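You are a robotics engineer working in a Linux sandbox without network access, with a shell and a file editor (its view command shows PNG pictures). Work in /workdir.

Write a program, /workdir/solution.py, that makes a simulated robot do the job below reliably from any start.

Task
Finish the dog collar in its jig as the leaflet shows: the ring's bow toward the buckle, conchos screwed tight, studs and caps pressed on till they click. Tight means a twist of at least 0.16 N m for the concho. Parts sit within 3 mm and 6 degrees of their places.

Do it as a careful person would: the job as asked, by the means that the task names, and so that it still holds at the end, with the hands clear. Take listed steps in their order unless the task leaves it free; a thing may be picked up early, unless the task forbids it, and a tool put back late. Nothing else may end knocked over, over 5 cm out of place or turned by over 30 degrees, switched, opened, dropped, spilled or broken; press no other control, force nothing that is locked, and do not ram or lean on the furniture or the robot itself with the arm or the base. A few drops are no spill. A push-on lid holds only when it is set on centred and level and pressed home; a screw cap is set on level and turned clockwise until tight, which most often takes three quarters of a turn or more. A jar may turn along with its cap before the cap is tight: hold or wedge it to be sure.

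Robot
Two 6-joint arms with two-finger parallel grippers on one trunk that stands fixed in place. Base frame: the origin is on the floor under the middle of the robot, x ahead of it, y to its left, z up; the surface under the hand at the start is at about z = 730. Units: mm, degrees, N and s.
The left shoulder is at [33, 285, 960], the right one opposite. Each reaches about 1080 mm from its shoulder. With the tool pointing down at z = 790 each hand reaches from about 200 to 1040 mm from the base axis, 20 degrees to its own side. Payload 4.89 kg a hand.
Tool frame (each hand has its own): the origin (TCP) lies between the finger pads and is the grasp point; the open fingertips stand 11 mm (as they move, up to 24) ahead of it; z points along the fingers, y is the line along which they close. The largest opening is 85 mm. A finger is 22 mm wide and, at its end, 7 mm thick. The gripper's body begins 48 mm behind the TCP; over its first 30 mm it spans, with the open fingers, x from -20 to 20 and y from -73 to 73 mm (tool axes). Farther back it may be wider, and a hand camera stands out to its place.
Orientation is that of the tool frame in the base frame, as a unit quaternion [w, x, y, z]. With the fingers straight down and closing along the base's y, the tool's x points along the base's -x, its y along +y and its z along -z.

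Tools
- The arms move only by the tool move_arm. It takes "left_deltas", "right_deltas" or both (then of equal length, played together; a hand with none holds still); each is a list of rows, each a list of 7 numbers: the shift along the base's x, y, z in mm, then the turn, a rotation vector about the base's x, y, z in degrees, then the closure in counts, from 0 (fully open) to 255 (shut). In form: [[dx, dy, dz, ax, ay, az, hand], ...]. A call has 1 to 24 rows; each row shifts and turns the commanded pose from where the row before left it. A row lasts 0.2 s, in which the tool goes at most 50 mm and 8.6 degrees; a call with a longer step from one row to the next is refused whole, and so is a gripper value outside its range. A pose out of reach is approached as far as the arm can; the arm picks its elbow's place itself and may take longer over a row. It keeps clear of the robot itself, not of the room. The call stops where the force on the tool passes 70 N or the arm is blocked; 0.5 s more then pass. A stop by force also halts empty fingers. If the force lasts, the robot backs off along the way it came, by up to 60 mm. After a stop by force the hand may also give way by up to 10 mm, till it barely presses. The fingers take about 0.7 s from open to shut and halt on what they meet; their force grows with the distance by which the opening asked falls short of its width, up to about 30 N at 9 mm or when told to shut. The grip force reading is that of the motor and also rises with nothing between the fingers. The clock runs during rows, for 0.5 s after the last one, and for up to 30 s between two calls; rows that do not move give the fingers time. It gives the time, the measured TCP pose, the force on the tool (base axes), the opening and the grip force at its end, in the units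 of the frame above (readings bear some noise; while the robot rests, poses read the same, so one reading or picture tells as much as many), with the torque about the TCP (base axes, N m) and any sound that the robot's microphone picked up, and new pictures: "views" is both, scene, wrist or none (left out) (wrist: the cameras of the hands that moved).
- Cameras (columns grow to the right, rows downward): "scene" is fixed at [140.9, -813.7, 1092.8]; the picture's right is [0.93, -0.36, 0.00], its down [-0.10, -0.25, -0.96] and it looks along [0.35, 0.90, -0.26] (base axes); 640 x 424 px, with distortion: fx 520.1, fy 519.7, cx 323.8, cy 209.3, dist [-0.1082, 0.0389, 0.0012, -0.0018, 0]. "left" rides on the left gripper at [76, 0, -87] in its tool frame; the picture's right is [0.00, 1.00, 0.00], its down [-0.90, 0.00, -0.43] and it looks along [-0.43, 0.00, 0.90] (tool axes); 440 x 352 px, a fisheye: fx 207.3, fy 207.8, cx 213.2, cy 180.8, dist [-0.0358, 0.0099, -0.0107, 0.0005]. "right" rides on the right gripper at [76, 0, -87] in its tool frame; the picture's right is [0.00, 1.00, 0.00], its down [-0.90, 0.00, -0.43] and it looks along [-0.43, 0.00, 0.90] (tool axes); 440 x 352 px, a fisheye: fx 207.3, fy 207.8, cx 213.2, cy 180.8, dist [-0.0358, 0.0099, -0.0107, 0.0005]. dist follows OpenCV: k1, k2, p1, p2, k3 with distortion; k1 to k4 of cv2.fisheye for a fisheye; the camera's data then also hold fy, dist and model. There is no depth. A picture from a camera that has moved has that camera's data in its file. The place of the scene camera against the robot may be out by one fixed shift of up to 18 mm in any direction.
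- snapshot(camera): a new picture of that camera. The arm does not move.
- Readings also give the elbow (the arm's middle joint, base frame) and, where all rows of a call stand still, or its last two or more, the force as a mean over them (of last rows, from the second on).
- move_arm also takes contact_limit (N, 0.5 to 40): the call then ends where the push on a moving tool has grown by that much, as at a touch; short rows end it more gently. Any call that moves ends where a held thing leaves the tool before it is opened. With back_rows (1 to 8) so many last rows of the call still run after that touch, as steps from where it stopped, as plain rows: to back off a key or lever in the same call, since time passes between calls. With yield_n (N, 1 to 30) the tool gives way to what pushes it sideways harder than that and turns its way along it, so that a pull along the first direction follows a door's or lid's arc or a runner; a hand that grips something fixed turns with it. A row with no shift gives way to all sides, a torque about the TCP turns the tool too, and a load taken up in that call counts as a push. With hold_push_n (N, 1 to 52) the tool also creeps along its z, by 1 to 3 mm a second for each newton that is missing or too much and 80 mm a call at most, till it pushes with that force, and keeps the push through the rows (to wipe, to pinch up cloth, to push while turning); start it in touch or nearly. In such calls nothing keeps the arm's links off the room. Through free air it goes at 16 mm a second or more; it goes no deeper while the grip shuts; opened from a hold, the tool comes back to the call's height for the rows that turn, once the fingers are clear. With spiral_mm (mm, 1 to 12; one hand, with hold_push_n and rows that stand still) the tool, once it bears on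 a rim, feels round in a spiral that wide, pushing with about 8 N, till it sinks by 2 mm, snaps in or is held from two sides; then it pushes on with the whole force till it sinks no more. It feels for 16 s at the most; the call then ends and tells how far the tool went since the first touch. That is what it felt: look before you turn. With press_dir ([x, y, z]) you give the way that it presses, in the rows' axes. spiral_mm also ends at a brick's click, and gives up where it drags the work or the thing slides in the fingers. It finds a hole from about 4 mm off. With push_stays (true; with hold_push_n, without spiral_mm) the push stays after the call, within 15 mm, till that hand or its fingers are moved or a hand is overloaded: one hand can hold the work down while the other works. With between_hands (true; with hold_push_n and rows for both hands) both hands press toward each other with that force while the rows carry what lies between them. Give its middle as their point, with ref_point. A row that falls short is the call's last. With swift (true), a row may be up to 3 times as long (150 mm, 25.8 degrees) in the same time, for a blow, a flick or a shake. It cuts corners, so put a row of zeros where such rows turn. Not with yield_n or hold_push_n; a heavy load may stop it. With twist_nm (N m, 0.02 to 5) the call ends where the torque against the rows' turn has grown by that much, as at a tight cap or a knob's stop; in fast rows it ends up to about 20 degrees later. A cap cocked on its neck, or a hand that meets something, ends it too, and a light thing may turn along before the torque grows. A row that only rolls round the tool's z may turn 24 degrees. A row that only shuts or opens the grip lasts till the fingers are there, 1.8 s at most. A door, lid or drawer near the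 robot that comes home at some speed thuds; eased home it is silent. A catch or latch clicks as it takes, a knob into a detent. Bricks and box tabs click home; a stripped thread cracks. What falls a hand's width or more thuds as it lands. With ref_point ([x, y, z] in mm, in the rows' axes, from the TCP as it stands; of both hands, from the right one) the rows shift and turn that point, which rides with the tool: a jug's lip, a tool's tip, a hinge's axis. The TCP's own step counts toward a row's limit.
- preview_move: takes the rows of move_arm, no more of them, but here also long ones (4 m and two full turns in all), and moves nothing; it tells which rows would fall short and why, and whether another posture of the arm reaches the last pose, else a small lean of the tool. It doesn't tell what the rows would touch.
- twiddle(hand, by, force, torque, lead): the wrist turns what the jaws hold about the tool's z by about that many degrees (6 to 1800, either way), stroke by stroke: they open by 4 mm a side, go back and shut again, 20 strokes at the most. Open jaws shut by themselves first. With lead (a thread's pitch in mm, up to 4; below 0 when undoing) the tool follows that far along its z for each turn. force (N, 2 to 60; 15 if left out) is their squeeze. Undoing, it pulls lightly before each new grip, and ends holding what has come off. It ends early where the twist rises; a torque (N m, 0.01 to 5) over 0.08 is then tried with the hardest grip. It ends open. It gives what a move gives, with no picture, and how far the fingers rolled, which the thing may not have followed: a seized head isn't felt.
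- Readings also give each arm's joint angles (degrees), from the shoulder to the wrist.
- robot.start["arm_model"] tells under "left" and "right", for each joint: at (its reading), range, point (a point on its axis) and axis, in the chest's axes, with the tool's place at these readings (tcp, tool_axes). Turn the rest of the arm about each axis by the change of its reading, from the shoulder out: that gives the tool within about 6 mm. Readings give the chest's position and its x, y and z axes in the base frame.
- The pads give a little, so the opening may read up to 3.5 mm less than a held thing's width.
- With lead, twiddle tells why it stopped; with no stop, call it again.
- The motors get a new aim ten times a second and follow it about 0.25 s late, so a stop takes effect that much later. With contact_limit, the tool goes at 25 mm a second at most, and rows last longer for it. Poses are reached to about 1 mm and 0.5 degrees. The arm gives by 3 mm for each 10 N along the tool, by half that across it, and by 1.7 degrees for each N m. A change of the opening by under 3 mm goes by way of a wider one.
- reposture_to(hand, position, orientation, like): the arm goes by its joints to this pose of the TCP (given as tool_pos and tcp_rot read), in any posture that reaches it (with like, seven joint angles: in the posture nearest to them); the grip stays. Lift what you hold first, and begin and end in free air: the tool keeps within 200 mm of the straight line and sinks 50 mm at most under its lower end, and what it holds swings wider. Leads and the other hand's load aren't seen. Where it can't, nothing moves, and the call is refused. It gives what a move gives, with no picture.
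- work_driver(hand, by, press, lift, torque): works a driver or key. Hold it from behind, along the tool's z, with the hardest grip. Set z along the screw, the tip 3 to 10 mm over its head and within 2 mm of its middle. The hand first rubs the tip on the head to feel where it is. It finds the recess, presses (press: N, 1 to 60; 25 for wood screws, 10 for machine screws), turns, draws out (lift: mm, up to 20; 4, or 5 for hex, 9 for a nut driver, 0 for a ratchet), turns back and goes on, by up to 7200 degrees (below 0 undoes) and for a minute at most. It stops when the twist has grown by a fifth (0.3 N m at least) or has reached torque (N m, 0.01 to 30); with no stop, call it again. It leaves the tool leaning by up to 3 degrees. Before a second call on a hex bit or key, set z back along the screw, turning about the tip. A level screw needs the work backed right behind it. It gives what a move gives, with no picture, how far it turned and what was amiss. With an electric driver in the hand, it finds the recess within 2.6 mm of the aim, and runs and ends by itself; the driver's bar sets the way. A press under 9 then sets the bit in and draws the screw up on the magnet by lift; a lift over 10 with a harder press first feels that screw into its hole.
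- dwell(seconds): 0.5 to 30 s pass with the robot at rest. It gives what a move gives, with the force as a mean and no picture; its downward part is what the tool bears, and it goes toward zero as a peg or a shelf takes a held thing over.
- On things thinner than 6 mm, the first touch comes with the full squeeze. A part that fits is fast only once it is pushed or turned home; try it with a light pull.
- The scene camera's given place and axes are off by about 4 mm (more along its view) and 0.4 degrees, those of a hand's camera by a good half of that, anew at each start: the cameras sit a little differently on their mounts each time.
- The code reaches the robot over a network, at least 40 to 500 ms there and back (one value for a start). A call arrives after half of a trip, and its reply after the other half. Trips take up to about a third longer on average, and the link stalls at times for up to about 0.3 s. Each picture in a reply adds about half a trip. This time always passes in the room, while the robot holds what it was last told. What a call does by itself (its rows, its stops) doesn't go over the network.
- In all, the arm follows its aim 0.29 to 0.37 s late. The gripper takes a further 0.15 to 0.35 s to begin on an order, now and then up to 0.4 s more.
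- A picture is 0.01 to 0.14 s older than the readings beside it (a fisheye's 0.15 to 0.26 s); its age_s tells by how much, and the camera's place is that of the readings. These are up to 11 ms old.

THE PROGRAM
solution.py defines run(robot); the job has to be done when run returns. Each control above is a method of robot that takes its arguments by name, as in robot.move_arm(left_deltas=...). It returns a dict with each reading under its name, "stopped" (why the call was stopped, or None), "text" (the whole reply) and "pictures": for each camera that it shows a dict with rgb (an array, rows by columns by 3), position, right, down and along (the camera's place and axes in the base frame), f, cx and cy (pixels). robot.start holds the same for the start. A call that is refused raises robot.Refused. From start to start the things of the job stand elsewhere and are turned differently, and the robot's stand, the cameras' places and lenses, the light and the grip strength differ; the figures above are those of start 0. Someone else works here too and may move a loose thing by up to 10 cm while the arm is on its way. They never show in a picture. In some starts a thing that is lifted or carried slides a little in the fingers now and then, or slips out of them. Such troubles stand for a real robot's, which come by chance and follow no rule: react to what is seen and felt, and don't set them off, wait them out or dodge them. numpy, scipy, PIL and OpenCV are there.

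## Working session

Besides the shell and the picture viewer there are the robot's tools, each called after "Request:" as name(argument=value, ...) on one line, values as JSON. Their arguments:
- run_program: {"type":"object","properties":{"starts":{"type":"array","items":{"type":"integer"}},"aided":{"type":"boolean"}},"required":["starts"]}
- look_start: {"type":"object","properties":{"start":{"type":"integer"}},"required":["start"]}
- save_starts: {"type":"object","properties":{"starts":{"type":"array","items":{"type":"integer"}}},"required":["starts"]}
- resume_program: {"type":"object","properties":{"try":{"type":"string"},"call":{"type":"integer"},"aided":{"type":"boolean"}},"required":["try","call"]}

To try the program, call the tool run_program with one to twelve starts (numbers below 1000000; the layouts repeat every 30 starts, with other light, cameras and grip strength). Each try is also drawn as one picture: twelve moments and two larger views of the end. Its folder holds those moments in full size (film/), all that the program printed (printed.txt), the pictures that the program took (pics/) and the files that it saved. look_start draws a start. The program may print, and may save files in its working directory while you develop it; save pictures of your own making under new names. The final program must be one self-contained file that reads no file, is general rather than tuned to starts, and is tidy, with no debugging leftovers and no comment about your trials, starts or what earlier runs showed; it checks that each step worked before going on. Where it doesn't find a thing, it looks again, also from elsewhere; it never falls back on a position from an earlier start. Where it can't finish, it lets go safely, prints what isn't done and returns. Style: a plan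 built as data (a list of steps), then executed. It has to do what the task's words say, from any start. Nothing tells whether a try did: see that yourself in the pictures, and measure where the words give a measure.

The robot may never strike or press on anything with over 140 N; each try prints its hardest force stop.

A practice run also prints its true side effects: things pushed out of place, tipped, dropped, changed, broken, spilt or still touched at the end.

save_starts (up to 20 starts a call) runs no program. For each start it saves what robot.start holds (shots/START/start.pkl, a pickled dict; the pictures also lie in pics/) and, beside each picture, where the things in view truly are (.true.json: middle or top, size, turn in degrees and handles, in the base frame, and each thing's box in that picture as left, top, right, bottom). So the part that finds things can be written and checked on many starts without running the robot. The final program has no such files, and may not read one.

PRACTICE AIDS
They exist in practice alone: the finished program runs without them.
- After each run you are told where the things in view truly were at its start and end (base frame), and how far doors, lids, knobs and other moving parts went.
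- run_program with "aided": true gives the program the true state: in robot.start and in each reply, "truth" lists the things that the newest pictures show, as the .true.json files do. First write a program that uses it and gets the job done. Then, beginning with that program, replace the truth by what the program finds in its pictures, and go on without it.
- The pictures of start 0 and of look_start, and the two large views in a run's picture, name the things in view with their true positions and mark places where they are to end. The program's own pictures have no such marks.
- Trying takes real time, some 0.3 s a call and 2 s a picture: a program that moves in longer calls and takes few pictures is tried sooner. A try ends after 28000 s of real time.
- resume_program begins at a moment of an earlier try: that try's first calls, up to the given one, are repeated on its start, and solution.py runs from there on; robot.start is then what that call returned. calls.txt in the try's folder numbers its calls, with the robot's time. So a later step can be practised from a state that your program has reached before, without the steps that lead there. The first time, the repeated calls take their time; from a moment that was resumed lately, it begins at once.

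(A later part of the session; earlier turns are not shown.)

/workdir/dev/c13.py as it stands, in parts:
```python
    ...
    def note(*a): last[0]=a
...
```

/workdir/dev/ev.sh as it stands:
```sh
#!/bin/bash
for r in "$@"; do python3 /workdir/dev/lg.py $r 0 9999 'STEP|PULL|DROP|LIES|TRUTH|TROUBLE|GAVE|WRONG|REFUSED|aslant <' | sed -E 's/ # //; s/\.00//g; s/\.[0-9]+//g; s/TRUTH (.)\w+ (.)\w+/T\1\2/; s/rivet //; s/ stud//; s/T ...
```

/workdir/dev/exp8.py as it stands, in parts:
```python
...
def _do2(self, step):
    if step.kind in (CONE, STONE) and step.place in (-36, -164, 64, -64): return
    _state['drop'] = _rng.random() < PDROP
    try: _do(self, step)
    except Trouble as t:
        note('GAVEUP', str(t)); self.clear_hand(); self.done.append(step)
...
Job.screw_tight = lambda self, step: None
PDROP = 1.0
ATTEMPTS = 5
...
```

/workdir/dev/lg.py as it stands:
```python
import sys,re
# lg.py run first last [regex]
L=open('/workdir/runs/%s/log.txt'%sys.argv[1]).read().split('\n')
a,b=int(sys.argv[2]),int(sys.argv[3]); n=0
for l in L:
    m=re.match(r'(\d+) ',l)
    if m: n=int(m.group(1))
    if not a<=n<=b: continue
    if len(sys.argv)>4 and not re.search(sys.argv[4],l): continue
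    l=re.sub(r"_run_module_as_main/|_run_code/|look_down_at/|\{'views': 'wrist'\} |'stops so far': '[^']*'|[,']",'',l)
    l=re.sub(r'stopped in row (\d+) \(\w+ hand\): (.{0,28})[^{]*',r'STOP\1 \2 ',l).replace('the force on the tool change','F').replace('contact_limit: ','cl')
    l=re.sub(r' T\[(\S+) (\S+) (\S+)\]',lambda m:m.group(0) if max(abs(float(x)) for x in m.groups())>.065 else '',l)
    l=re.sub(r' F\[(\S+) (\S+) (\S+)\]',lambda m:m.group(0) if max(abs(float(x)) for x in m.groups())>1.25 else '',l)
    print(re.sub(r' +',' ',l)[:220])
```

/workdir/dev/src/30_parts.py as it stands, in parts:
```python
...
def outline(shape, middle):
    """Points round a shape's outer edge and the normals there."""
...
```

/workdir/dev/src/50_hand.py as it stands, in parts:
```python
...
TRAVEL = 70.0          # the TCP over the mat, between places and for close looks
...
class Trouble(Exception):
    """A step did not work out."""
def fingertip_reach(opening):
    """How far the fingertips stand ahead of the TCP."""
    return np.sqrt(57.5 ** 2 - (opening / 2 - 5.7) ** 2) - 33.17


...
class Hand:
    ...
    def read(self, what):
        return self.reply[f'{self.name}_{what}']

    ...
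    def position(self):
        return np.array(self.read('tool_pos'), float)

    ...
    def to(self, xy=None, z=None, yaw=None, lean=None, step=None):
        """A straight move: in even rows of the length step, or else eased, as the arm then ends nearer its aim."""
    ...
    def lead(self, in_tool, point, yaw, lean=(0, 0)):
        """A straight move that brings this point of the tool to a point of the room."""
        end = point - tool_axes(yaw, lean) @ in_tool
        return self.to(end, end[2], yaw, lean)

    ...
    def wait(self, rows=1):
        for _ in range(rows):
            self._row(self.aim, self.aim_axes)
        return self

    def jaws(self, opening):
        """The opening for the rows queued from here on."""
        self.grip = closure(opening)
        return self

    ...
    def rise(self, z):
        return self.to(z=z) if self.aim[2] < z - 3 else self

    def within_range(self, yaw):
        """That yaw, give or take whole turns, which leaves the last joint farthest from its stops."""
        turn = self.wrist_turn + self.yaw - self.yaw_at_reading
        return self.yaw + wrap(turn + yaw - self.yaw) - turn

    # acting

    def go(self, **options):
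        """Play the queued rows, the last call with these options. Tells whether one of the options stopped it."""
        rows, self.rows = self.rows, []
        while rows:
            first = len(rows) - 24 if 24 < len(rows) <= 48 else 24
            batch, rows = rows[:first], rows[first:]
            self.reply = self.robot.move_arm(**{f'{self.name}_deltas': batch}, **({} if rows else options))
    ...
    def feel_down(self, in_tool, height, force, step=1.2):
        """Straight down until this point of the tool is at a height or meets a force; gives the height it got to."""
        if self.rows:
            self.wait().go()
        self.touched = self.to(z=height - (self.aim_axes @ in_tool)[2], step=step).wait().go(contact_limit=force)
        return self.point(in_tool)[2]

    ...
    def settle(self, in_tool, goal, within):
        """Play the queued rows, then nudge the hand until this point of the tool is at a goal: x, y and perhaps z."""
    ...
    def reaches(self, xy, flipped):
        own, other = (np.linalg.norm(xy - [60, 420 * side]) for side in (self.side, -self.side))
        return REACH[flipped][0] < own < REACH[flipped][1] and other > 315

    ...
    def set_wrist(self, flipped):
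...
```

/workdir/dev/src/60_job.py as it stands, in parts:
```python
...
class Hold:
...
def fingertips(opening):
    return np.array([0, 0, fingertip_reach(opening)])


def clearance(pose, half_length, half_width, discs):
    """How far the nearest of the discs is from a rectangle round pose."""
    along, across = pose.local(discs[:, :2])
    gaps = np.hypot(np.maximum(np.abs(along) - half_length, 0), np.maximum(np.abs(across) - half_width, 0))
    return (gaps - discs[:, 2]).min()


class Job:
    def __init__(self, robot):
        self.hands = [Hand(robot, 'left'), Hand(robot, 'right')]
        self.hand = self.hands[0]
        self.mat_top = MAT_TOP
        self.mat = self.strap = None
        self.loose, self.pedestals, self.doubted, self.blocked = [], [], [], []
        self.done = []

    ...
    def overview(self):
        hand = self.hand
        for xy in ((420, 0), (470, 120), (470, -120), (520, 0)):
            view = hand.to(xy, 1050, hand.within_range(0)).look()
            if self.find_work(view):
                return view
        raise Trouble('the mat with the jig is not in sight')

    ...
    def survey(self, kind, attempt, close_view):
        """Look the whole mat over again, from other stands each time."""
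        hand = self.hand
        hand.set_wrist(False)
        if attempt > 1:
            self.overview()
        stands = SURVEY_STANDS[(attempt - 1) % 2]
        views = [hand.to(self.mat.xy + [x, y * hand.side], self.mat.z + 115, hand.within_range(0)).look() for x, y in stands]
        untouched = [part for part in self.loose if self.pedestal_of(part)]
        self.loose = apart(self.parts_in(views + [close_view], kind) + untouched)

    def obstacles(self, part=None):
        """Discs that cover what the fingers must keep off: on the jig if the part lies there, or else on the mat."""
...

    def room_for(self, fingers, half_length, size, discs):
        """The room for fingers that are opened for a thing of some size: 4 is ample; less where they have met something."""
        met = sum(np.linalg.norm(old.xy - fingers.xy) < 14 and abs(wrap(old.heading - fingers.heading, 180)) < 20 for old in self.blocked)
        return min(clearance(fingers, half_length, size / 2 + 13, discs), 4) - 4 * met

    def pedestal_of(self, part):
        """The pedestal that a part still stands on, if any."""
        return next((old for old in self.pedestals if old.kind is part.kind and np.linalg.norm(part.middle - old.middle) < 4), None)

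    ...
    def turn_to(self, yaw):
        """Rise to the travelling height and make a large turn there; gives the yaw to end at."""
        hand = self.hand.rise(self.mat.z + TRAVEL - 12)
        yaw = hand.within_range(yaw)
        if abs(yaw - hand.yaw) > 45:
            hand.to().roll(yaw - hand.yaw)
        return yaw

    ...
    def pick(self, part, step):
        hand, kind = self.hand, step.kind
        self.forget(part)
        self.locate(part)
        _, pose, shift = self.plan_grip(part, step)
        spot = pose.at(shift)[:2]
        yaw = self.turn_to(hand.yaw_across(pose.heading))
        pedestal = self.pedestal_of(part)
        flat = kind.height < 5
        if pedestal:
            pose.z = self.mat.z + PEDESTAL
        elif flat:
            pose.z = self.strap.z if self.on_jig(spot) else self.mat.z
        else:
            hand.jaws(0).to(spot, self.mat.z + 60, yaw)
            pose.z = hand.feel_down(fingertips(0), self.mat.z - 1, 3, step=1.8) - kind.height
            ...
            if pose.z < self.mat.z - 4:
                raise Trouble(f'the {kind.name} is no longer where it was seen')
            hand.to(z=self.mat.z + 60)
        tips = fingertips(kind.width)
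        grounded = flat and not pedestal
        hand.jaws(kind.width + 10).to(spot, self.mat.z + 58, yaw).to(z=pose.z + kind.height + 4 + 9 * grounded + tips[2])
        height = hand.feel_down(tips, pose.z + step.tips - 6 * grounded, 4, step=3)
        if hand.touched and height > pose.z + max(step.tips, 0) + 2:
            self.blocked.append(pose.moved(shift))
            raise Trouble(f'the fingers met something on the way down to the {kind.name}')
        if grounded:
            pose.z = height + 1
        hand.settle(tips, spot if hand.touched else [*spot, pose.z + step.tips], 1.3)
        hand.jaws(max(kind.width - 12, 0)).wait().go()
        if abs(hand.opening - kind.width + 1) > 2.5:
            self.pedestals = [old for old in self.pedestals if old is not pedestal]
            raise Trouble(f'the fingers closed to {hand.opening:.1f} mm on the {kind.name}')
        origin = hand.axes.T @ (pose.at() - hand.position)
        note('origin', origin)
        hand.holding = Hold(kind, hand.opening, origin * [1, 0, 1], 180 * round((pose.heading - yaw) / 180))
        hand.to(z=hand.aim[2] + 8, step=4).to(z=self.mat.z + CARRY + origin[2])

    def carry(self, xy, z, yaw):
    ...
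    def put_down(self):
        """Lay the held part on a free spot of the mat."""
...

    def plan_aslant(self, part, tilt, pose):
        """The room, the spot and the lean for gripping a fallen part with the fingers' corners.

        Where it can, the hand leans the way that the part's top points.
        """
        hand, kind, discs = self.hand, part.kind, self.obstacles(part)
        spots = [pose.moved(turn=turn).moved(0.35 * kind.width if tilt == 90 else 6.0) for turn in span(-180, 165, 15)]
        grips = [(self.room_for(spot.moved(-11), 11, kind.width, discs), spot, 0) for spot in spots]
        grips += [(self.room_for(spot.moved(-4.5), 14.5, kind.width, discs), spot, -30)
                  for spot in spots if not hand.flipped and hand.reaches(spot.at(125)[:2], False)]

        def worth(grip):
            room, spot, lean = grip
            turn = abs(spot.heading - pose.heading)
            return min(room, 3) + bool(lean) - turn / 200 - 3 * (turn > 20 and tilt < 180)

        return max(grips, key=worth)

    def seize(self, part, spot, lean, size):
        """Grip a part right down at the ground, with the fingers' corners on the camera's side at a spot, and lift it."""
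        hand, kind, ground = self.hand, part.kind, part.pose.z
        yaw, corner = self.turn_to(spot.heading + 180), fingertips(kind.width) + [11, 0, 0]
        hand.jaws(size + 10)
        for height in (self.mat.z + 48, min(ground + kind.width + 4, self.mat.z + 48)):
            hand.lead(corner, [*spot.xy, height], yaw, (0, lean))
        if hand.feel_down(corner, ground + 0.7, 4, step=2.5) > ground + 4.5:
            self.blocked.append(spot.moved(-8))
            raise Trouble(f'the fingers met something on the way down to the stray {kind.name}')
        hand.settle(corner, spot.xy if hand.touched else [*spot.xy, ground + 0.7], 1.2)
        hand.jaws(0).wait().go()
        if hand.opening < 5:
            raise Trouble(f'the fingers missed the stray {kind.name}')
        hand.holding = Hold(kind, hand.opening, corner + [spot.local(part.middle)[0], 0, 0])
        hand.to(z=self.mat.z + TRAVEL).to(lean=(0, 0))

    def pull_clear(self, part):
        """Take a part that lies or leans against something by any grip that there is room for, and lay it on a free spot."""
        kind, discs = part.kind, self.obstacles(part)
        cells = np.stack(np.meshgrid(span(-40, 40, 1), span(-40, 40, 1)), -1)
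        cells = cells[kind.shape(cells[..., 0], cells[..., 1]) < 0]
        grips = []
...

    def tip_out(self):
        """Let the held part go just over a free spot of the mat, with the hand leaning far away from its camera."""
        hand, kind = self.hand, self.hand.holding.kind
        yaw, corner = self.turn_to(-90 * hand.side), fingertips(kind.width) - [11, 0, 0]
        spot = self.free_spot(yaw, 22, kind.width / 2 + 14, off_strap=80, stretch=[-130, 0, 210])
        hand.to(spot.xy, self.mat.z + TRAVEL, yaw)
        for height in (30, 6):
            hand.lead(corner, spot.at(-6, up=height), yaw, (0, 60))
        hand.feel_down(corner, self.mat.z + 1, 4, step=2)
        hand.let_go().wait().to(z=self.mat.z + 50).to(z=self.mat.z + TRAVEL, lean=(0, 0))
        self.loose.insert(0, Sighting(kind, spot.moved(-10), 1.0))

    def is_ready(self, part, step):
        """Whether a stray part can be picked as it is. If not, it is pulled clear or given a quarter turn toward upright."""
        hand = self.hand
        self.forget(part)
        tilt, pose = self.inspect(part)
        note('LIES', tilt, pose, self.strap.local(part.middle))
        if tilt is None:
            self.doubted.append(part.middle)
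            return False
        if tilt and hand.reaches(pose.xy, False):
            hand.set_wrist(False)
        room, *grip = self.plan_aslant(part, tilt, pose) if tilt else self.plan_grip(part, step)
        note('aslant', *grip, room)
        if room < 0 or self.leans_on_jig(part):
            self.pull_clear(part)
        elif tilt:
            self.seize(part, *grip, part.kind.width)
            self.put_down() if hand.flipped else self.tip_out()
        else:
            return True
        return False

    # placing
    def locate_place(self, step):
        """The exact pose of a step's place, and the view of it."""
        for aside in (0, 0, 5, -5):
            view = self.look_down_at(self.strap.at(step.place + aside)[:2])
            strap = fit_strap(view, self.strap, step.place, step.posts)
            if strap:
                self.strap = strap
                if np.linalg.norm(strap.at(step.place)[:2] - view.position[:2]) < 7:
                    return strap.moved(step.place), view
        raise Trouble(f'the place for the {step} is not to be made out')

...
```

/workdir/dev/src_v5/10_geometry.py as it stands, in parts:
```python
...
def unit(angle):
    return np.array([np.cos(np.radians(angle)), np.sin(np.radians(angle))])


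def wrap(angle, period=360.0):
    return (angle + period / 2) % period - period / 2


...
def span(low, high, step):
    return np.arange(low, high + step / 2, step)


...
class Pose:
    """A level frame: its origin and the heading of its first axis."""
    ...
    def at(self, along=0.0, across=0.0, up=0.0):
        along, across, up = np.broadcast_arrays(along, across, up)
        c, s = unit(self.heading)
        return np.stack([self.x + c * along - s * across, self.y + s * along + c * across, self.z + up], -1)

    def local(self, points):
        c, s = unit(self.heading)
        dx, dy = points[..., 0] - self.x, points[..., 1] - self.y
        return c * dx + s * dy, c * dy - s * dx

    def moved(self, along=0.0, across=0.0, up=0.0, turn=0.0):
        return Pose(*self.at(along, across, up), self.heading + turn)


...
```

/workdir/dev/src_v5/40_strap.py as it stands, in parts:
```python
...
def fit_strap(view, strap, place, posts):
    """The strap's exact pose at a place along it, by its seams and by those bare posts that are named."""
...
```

```bash
cd /workdir; python3 - <<'E'
p='dev/src/60_job.py'
s=open(p).read()
def rep(a,b):
    global s
    assert s.count(a)==1,(s.count(a),a)
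    s=s.replace(a,b)
rep("""        self.loose, self.pedestals, self.doubted, self.blocked = [], [], [], []
""","""        self.strap_is_exact = False
        self.loose, self.pedestals, self.doubted, self.failed_grips = [], [], [], []
""")
rep("""        if attempt > 1:
            self.overview()
""","""        if attempt > 1 and not self.strap_is_exact:
            self.overview()
""")
rep("""            strap = fit_strap(view, self.strap, step.place, step.posts)
""","""            strap = fit_strap(view, self.strap, step.place, step.posts)
            self.strap_is_exact = bool(strap)
""")
i=s.index('    def room_for('); j=s.index('    def pedestal_of(')
s=s[:i]+'''    def room_for(self, fingers, half_length, size, discs):
        """The room for fingers that are opened for a thing of some size; 4 is ample. A grip that has failed counts as cramped."""
        failures = sum(np.linalg.norm(old.xy - fingers.xy) < 14 and abs(wrap(old.heading - fingers.heading, 180)) < 20
                       for old in self.failed_grips)
        return min(clearance(fingers, half_length, size / 2 + 13, discs), 4) - 5 * failures

'''+s[j:]
rep("""            self.blocked.append(pose.moved(shift))
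""","")
rep("""        spot = pose.at(shift)[:2]
""","""        spot = pose.at(shift)[:2]
        self.failed_grips.append(pose.moved(shift))  # until the part is in the hand
""")
rep("""        if grounded:
            pose.z = height + 1
        hand.settle(tips, spot if hand.touched else [*spot, pose.z + step.tips], 1.3)
""","""        hand.settle(tips, spot if hand.touched else [*spot, pose.z + step.tips], 1.3)
        if grounded:
            pose.z = height + 1
            hand.to(z=hand.position[2] + 0.8)  # the fingertips come forward as they shut
""")
rep("""        hand.holding = Hold(kind, hand.opening, origin * [1, 0, 1], 180 * round((pose.heading - yaw) / 180))
""","""        hand.holding = Hold(kind, hand.opening, origin * [1, 0, 1], 180 * round((pose.heading - yaw) / 180))
        self.failed_grips.pop()
""")
i=s.index('    def plan_aslant('); j=s.index('    def tip_out(')
s=s[:i]+'''    def plan_aslant(self, part, tilt, pose):
        """The room, the spot and the lean for gripping a fallen part with the fingers' corners, from the side of its top."""
        hand, kind, discs = self.hand, part.kind, self.obstacles(part)
        turns = span(-180, 165, 15) if tilt == 180 else (-15, 0, 15)
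        spots = [pose.moved(turn=turn).moved(0.35 * kind.width if tilt == 90 else 6.0) for turn in turns]
        spots = [spot for spot in spots if not hand.flipped and hand.can_turn_to(spot.heading + 180)]
        grips = [(self.room_for(spot.moved(-11), 11, kind.width, discs), spot, 0) for spot in spots if tilt < 180]
        grips += [(self.room_for(spot.moved(-4.5), 14.5, kind.width, discs), spot, -30)
                  for spot in spots if hand.reaches(spot.at(125)[:2], False)]

        def worth(grip):
            room, spot, lean = grip
            return min(room, 3) + bool(lean) - abs(spot.heading - pose.heading) / 200

        return max(grips, key=worth, default=(-np.inf, None, 0))

    def seize(self, part, spot, lean, size):
        """Grip a part of some size right down at the ground, with the fingers' corners on the camera's side at a spot."""
        hand, kind, ground = self.hand, part.kind, part.pose.z
        yaw, corner = self.turn_to(spot.heading + 180), fingertips(size) + [11, 0, 0]
        self.failed_grips.append(spot.moved(-8))  # until the part is in the hand
        hand.jaws(size + 10)
        for height in (self.mat.z + 48, min(ground + size + 4, self.mat.z + 48)):
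            hand.lead(corner, [*spot.xy, height], yaw, (0, lean))
        if hand.feel_down(corner, ground + 0.5, 4, step=2.5) > ground + 4.5:
            raise Trouble(f'the fingers met something on the way down to the stray {kind.name}')
        hand.settle(corner, spot.xy if hand.touched else [*spot.xy, ground + 0.5], 1.2)
        level = hand.aim[2] - corner[2]
        for opening in np.arange(size, 20, -8):  # the fingertips come forward as they shut
            hand.jaws(opening - 8).to(z=level + fingertip_reach(opening))
        hand.jaws(0).wait().go()
        if hand.opening < 5:
            raise Trouble(f'the fingers missed the stray {kind.name}')
        hand.holding = Hold(kind, hand.opening, fingertips(hand.opening) + [11 + spot.local(part.middle)[0], 0, 0])
        self.failed_grips.pop()
        hand.to(z=self.mat.z + TRAVEL).to(lean=(0, 0))

    def pull_clear(self, part):
        """Take a part that lies or leans against something by any grip that there is room for, and lay it on a free spot."""
        kind, discs = part.kind, self.obstacles(part)
        rim = part.pose.at(*outline(kind.shape, kind.middle)[0].T)
        grips = []
        for turn in span(0, 345, 15):
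            middle = Pose(*part.middle, part.pose.z, self.strap.heading + turn)
            if self.hand.can_turn_to(middle.heading + 180):
                size = 2 * np.abs(middle.local(rim)[1]).max()
                ease = -size / 50 - unit(middle.heading)[0] / 4  # a narrow grip, and the camera on the robot's side
                grips += [(min(self.room_for(middle.moved(shift), 11, size, discs), 3) - abs(shift) / 3 + ease, middle.moved(shift + 11), size)
                          for shift in span(-9, 9, 1)]
        worth, spot, size = max(grips, key=lambda grip: grip[0])
        note('PULL', spot, size, worth)
        self.seize(part, spot, 0, size)
        self.put_down()

'''+s[j:]
rep("""            self.put_down() if hand.flipped else self.tip_out()
        else:
            return True
        return False
""","""            self.tip_out()
        else:
            return True
        return False
""")
rep("""        self.blocked = []
""","""        self.failed_grips = []
""")
open(p,'w').write(s)

p='dev/src/50_hand.py'
s=open(p).read()
i=s.index('    def within_range('); j=s.index('    # acting')
s=s[:i]+'''    def wrist_turn_at(self, yaw):
        return wrap(self.wrist_turn + yaw - self.yaw_at_reading)

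    def can_turn_to(self, yaw):
        return abs(self.wrist_turn_at(yaw)) < 145

    def within_range(self, yaw):
        """That yaw, give or take whole turns, which leaves the last joint farthest from its stops."""
        return self.yaw_at_reading + self.wrist_turn_at(yaw) - self.wrist_turn

'''+s[j:]
open(p,'w').write(s)
E
sed -i '/if step.kind in (CONE, STONE) and step.place in/d; s/^PDROP = 1.0/PDROP = 0.6/' dev/exp8.py
sed -i "s/_state\['drop'\] = _rng.random() < PDROP/_state['drop'] = _rng.random() < (1 if step.kind in (RING, KEEPER, CONCHO) else 0.35 if step.kind is ROSETTE else 0.5)/" dev/exp8.py
grep -n "def is_ready" -A 24 dev/src/60_job.py; dev/build.sh exp8.py
```

```text
449:    def is_ready(self, part, step):
450-        """Whether a stray part can be picked as it is. If not, it is pulled clear or given a quarter turn toward upright."""
451-        hand = self.hand
452-        self.forget(part)
453-        tilt, pose = self.inspect(part)
454-        note('LIES', tilt, pose, self.strap.local(part.middle))
455-        if tilt is None:
456-            self.doubted.append(part.middle)
457-            return False
458-        if tilt and hand.reaches(pose.xy, False):
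459-            hand.set_wrist(False)
460-        room, *grip = self.plan_aslant(part, tilt, pose) if tilt else self.plan_grip(part, step)
461-        note('aslant', *grip, room)
462-        if room < 0 or self.leans_on_jig(part):
463-            self.pull_clear(part)
464-        elif tilt:
465-            self.seize(part, *grip, part.kind.width)
466-            self.tip_out()
467-        else:
468-            return True
469-        return False
470-
471-    # placing
472-
473-    def locate_place(self, step):
1467 ../solution.py
```

```bash
cd /workdir; python3 - <<'E'
p='dev/src/60_job.py'
s=open(p).read()
a="""        if tilt and hand.reaches(pose.xy, False):
            hand.set_wrist(False)
"""
b="""        if tilt and hand.flipped and hand.reaches(pose.xy, False):
            hand.set_wrist(False)
            hand.to(pose.xy, self.mat.z + TRAVEL).go()
"""
assert a in s
open(p,'w').write(s.replace(a,b))
E
dev/build.sh exp8.py
```

```text
1468 ../solution.py
```

Request:
run_program(starts=[607,613,640,722,705], aided=true)

```text
start 607: the program ran to its end; ended at 1953 s after 570 calls; force stops 0; side effects: none; picture: runs/037_start607/film.png
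truly, at the start (base frame, mm): dee ring middle [340.0, 331.0, 755.0], turned -90.0 degrees; ring keeper middle [270.0, 326.0, 757.0], turned -90.0 degrees; leather rosette middle [340.0, 46.0, 754.0], turned -90.0 degrees; leather rosette middle [340.0, -24.0, 754.0], turned -90.0 degrees; leather rosette middle [340.0, -94.0, 754.0], turned -90.0 degrees; rivet cap middle [340.0, 256.0, 757.0], turned -90.0 degrees; rivet cap middle [270.0, 256.0, 757.0], turned -90.0 degrees; cone stud middle [340.0, 186.0, 759.0], turned -90.0 degrees; cone stud middle [270.0, 186.0, 759.0], turned -90.0 degrees; cone stud middle [340.0, 116.0, 759.0], turned -90.0 degrees; cone stud middle [270.0, 116.0, 759.0], turned -90.0 degrees; concho middle [270.0, 46.0, 758.0], turned -90.0 degrees; concho middle [270.0, -24.0, 758.0], turned -90.0 degrees; concho middle [270.0, -94.0, 758.0], turned -90.0 degrees; turquoise stud middle [340.0, -164.0, 758.0], turned -90.0 degrees; turquoise stud middle [270.0, -164.0, 758.0], turned -90.0 degrees
truly, at the end (base frame, mm): dee ring middle [436.0, 271.0, 764.0], turned -91.0 degrees; ring keeper middle [436.0, 255.0, 765.0], turned -90.0 degrees; leather rosette middle [436.0, 146.0, 763.0], turned -90.0 degrees; leather rosette middle [436.0, 45.0, 763.0], turned -89.0 degrees; leather rosette middle [436.0, -55.0, 763.0], turned -91.0 degrees; rivet cap middle [436.0, 240.0, 769.0], turned -89.0 degrees; rivet cap middle [436.0, 271.0, 770.0], turned -90.0 degrees; cone stud middle [435.0, 82.0, 768.0], turned -89.0 degrees; cone stud middle [436.0, 210.0, 768.0], turned -90.0 degrees; cone stud middle [435.0, 10.0, 768.0], turned -91.0 degrees; cone stud middle [435.0, -118.0, 768.0], turned 61.0 degrees; concho middle [436.0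, 146.0, 772.0], turned 2.0 degrees; concho middle [435.0, 46.0, 772.0], turned -106.0 degrees; concho middle [435.0, -54.0, 772.0], turned -178.0 degrees; turquoise stud middle [435.0, 110.0, 767.0], turned -88.0 degrees; turquoise stud middle [436.0, 182.0, 767.0], turned -139.0 degrees
ring at +210 mm: the ring slipped out of the fingers
ring at +210 mm: the fingers met something on the way down to the ring
ring at +210 mm: the fingers met something on the way down to the ring
ring at +210 mm: the ring slipped out of the fingers
keeper at +210 mm: the keeper slipped out of the fingers
rivet cap at +225.5 mm: the rivet cap slipped out of the fingers
rivet cap at +194.5 mm: the rivet cap slipped out of the fingers
concho at +100 mm: the concho slipped out of the fingers
concho at +0 mm: the concho slipped out of the fingers
concho at -100 mm: the concho slipped out of the fingers
cone at -36 mm: the cone slipped out of the fingers
cone at -164 mm: the cone slipped out of the fingers
cone at -164 mm: the cone slipped out of the fingers
stone at +136 mm: the stone slipped out of the fingers
stone at +64 mm: the stone slipped out of the fingers
stone at -136 mm: the stone slipped out of the fingers
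The collar is finished.

start 613: the program ran to its end; ended at 1453 s after 472 calls; force stops 0; side effects: none; picture: runs/037_start613/film.png
truly, at the start (base frame, mm): dee ring middle [390.0, 331.0, 755.0], turned -90.0 degrees; ring keeper middle [320.0, 326.0, 757.0], turned -90.0 degrees; leather rosette middle [390.0, 46.0, 754.0], turned -90.0 degrees; leather rosette middle [390.0, -24.0, 754.0], turned -90.0 degrees; leather rosette middle [390.0, -94.0, 754.0], turned -90.0 degrees; rivet cap middle [390.0, 256.0, 757.0], turned -90.0 degrees; rivet cap middle [320.0, 256.0, 757.0], turned -90.0 degrees; cone stud middle [390.0, 186.0, 759.0], turned -90.0 degrees; cone stud middle [320.0, 186.0, 759.0], turned -90.0 degrees; cone stud middle [390.0, 116.0, 759.0], turned -90.0 degrees; cone stud middle [320.0, 116.0, 759.0], turned -90.0 degrees; concho middle [320.0, 46.0, 758.0], turned -90.0 degrees; concho middle [320.0, -24.0, 758.0], turned -90.0 degrees; concho middle [320.0, -94.0, 758.0], turned -90.0 degrees; turquoise stud middle [390.0, -164.0, 758.0], turned -90.0 degrees; turquoise stud middle [320.0, -164.0, 758.0], turned -90.0 degrees
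truly, at the end (base frame, mm): dee ring middle [486.0, 272.0, 764.0], turned -92.0 degrees; ring keeper middle [486.0, 256.0, 765.0], turned -90.0 degrees; leather rosette middle [486.0, 147.0, 763.0], turned -89.0 degrees; leather rosette middle [486.0, 47.0, 763.0], turned -89.0 degrees; leather rosette middle [486.0, -53.0, 763.0], turned -89.0 degrees; rivet cap middle [485.0, 272.0, 769.0], turned -90.0 degrees; rivet cap middle [485.0, 241.0, 769.0], turned -59.0 degrees; cone stud middle [485.0, 11.0, 768.0], turned -42.0 degrees; cone stud middle [485.0, 211.0, 768.0], turned 167.0 degrees; cone stud middle [485.0, -117.0, 768.0], turned 88.0 degrees; cone stud middle [485.0, 83.0, 768.0], turned -90.0 degrees; concho middle [485.0, 147.0, 772.0], turned -180.0 degrees; concho middle [485.0, 47.0, 772.0], turned -179.0 degrees; concho middle [485.0, -53.0, 772.0], turned -180.0 degrees; turquoise stud middle [485.0, 183.0, 767.0], turned -90.0 degrees; turquoise stud middle [485.0, 111.0, 767.0], turned -152.0 degrees
ring at +210 mm: the ring slipped out of the fingers
keeper at +210 mm: the keeper slipped out of the fingers
keeper at +210 mm: the keeper slipped out of the fingers
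rivet cap at +225.5 mm: the rivet cap slipped out of the fingers
rivet cap at +194.5 mm: the rivet cap slipped out of the fingers
concho at +100 mm: the concho slipped out of the fingers
concho at +0 mm: the concho slipped out of the fingers
concho at -100 mm: the concho slipped out of the fingers
cone at +164 mm: the cone slipped out of the fingers
cone at +36 mm: the cone slipped out of the fingers
cone at -36 mm: the cone slipped out of the fingers
cone at -36 mm: the cone slipped out of the fingers
stone at +64 mm: the stone slipped out of the fingers
stone at -136 mm: the stone slipped out of the fingers
The collar is finished.

start 640: the program ran to its end; ended at 1871 s after 575 calls; force stops 0; side effects: none; picture: runs/037_start640/film.png
truly, at the start (base frame, mm): dee ring middle [340.0, 381.0, 755.0], turned -90.0 degrees; ring keeper middle [270.0, 376.0, 757.0], turned -90.0 degrees; leather rosette middle [340.0, 96.0, 754.0], turned -90.0 degrees; leather rosette middle [340.0, 26.0, 754.0], turned -90.0 degrees; leather rosette middle [340.0, -44.0, 754.0], turned -90.0 degrees; rivet cap middle [340.0, 306.0, 757.0], turned -90.0 degrees; rivet cap middle [270.0, 306.0, 757.0], turned -90.0 degrees; cone stud middle [340.0, 236.0, 759.0], turned -90.0 degrees; cone stud middle [270.0, 236.0, 759.0], turned -90.0 degrees; cone stud middle [340.0, 166.0, 759.0], turned -90.0 degrees; cone stud middle [270.0, 166.0, 759.0], turned -90.0 degrees; concho middle [270.0, 96.0, 758.0], turned -90.0 degrees; concho middle [270.0, 26.0, 758.0], turned -90.0 degrees; concho middle [270.0, -44.0, 758.0], turned -90.0 degrees; turquoise stud middle [340.0, -114.0, 758.0], turned -90.0 degrees; turquoise stud middle [270.0, -114.0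, 758.0], turned -90.0 degrees
truly, at the end (base frame, mm): dee ring middle [436.0, 319.0, 764.0], turned -92.0 degrees; ring keeper middle [435.0, 304.0, 765.0], turned -90.0 degrees; leather rosette middle [435.0, 193.0, 763.0], turned -90.0 degrees; leather rosette middle [435.0, 93.0, 763.0], turned -90.0 degrees; leather rosette middle [435.0, -7.0, 763.0], turned -173.0 degrees; rivet cap middle [435.0, 319.0, 770.0], turned -97.0 degrees; rivet cap middle [435.0, 288.0, 769.0], turned -91.0 degrees; cone stud middle [435.0, 58.0, 768.0], turned -162.0 degrees; cone stud middle [435.0, 258.0, 768.0], turned -90.0 degrees; cone stud middle [435.0, -70.0, 768.0], turned 67.0 degrees; cone stud middle [435.0, 130.0, 768.0], turned -90.0 degrees; concho middle [435.0, 194.0, 772.0], turned 180.0 degrees; concho middle [435.0, 94.0, 772.0], turned 19.0 degrees; concho middle [435.0, -6.0, 772.0], turned 10.0 degrees; turquoise stud middle [435.0, 158.0, 767.0], turned -103.0 degrees; turquoise stud middle [435.0, 230.0, 767.0], turned -90.0 degrees
ring at +210 mm: the ring slipped out of the fingers
keeper at +210 mm: the keeper slipped out of the fingers
rivet cap at +225.5 mm: the rivet cap slipped out of the fingers
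rivet cap at +194.5 mm: the rivet cap slipped out of the fingers
rosette at -100 mm: the rosette slipped out of the fingers
rosette at -100 mm: the fingers missed the stray rosette
concho at +100 mm: the concho slipped out of the fingers
concho at +0 mm: the concho slipped out of the fingers
concho at -100 mm: the concho slipped out of the fingers
concho at -100 mm: the concho slipped out of the fingers
cone at +164 mm: the cone slipped out of the fingers
cone at -36 mm: the cone slipped out of the fingers
cone at -164 mm: the cone slipped out of the fingers
stone at +136 mm: the stone slipped out of the fingers
stone at +64 mm: the stone slipped out of the fingers
stone at -64 mm: the stone slipped out of the fingers
The collar is finished.

start 722: the program ran to its end; ended at 1463 s after 436 calls; force stops 0; side effects: none; picture: runs/037_start722/film.png
truly, at the start (base frame, mm): dee ring middle [340.0, 281.0, 755.0], turned -90.0 degrees; ring keeper middle [270.0, 276.0, 757.0], turned -90.0 degrees; leather rosette middle [340.0, -4.0, 754.0], turned -90.0 degrees; leather rosette middle [340.0, -74.0, 754.0], turned -90.0 degrees; leather rosette middle [340.0, -144.0, 754.0], turned -90.0 degrees; rivet cap middle [340.0, 206.0, 757.0], turned -90.0 degrees; rivet cap middle [270.0, 206.0, 757.0], turned -90.0 degrees; cone stud middle [340.0, 136.0, 759.0], turned -90.0 degrees; cone stud middle [270.0, 136.0, 759.0], turned -90.0 degrees; cone stud middle [340.0, 66.0, 759.0], turned -90.0 degrees; cone stud middle [270.0, 66.0, 759.0], turned -90.0 degrees; concho middle [270.0, -4.0, 758.0], turned -90.0 degrees; concho middle [270.0, -74.0, 758.0], turned -90.0 degrees; concho middle [270.0, -144.0, 758.0], turned -90.0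 degrees; turquoise stud middle [340.0, -214.0, 758.0], turned -90.0 degrees; turquoise stud middle [270.0, -214.0, 758.0], turned -90.0 degrees
truly, at the end (base frame, mm): dee ring middle [437.0, 221.0, 764.0], turned -91.0 degrees; ring keeper middle [436.0, 205.0, 765.0], turned -90.0 degrees; leather rosette middle [436.0, 96.0, 763.0], turned 132.0 degrees; leather rosette middle [436.0, -4.0, 763.0], turned -89.0 degrees; leather rosette middle [436.0, -104.0, 763.0], turned 122.0 degrees; rivet cap middle [436.0, 190.0, 769.0], turned -90.0 degrees; rivet cap middle [436.0, 221.0, 769.0], turned -89.0 degrees; cone stud middle [436.0, 32.0, 768.0], turned -89.0 degrees; cone stud middle [436.0, 160.0, 768.0], turned -89.0 degrees; cone stud middle [436.0, -168.0, 768.0], turned 153.0 degrees; cone stud middle [436.0, -40.0, 768.0], turned -90.0 degrees; concho middle [436.0, 96.0, 772.0], turned -179.0 degrees; concho middle [436.0, -4.0, 772.0], turned 175.0 degrees; concho middle [436.0, -104.0, 772.0], turned 135.0 degrees; turquoise stud middle [436.0, 132.0, 767.0], turned -89.0 degrees; turquoise stud middle [436.0, -68.0, 767.0], turned 48.0 degrees
ring at +210 mm: the ring slipped out of the fingers
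keeper at +210 mm: the keeper slipped out of the fingers
rivet cap at +225.5 mm: the rivet cap slipped out of the fingers
rosette at +100 mm: the rosette slipped out of the fingers
rosette at -100 mm: the rosette slipped out of the fingers
concho at +100 mm: the concho slipped out of the fingers
concho at +0 mm: the concho slipped out of the fingers
concho at -100 mm: the concho slipped out of the fingers
cone at -164 mm: the cone slipped out of the fingers
stone at -64 mm: the stone slipped out of the fingers
The collar is finished.

start 705: the program ran to its end; ended at 1616 s after 507 calls; force stops 0; side effects: none; picture: runs/037_start705/film.png
truly, at the start (base frame, mm): dee ring middle [390.0, 281.0, 755.0], turned -90.0 degrees; ring keeper middle [320.0, 276.0, 757.0], turned -90.0 degrees; leather rosette middle [390.0, -4.0, 754.0], turned -90.0 degrees; leather rosette middle [390.0, -74.0, 754.0], turned -90.0 degrees; leather rosette middle [390.0, -144.0, 754.0], turned -90.0 degrees; rivet cap middle [390.0, 206.0, 757.0], turned -90.0 degrees; rivet cap middle [320.0, 206.0, 757.0], turned -90.0 degrees; cone stud middle [390.0, 136.0, 759.0], turned -90.0 degrees; cone stud middle [320.0, 136.0, 759.0], turned -90.0 degrees; cone stud middle [390.0, 66.0, 759.0], turned -90.0 degrees; cone stud middle [320.0, 66.0, 759.0], turned -90.0 degrees; concho middle [320.0, -4.0, 758.0], turned -90.0 degrees; concho middle [320.0, -74.0, 758.0], turned -90.0 degrees; concho middle [320.0, -144.0, 758.0], turned -90.0 degrees; turquoise stud middle [390.0, -214.0, 758.0], turned -90.0 degrees; turquoise stud middle [320.0, -214.0, 758.0], turned -90.0 degrees
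truly, at the end (base frame, mm): dee ring middle [486.0, 222.0, 764.0], turned -92.0 degrees; ring keeper middle [486.0, 205.0, 765.0], turned -90.0 degrees; leather rosette middle [486.0, 96.0, 763.0], turned -91.0 degrees; leather rosette middle [485.0, -105.0, 763.0], turned 179.0 degrees; leather rosette middle [486.0, -4.0, 763.0], turned -90.0 degrees; rivet cap middle [485.0, 221.0, 769.0], turned -90.0 degrees; rivet cap middle [485.0, 190.0, 769.0], turned -90.0 degrees; cone stud middle [485.0, -40.0, 768.0], turned 161.0 degrees; cone stud middle [485.0, 160.0, 768.0], turned -90.0 degrees; cone stud middle [485.0, -168.0, 768.0], turned 125.0 degrees; cone stud middle [485.0, 32.0, 768.0], turned -89.0 degrees; concho middle [485.0, 96.0, 772.0], turned 179.0 degrees; concho middle [485.0, -4.0, 772.0], turned -4.0 degrees; concho middle [485.0, -104.0, 772.0], turned 112.0 degrees; turquoise stud middle [485.0, 132.0, 767.0], turned -93.0 degrees; turquoise stud middle [485.0, 60.0, 767.0], turned -90.0 degrees
ring at +210 mm: the ring slipped out of the fingers
keeper at +210 mm: the keeper slipped out of the fingers
rosette at +0 mm: the rosette slipped out of the fingers
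concho at +100 mm: the concho slipped out of the fingers
concho at +0 mm: the concho slipped out of the fingers
concho at -100 mm: the concho slipped out of the fingers
concho at -100 mm: the concho is no longer where it was seen
cone at +36 mm: the cone slipped out of the fingers
cone at -36 mm: the cone slipped out of the fingers
cone at -164 mm: the cone slipped out of the fingers
cone at -164 mm: the cone at -164 mm does not click
stone at +136 mm: the stone slipped out of the fingers
stone at -136 mm: the stone slipped out of the fingers
The collar is finished.
```

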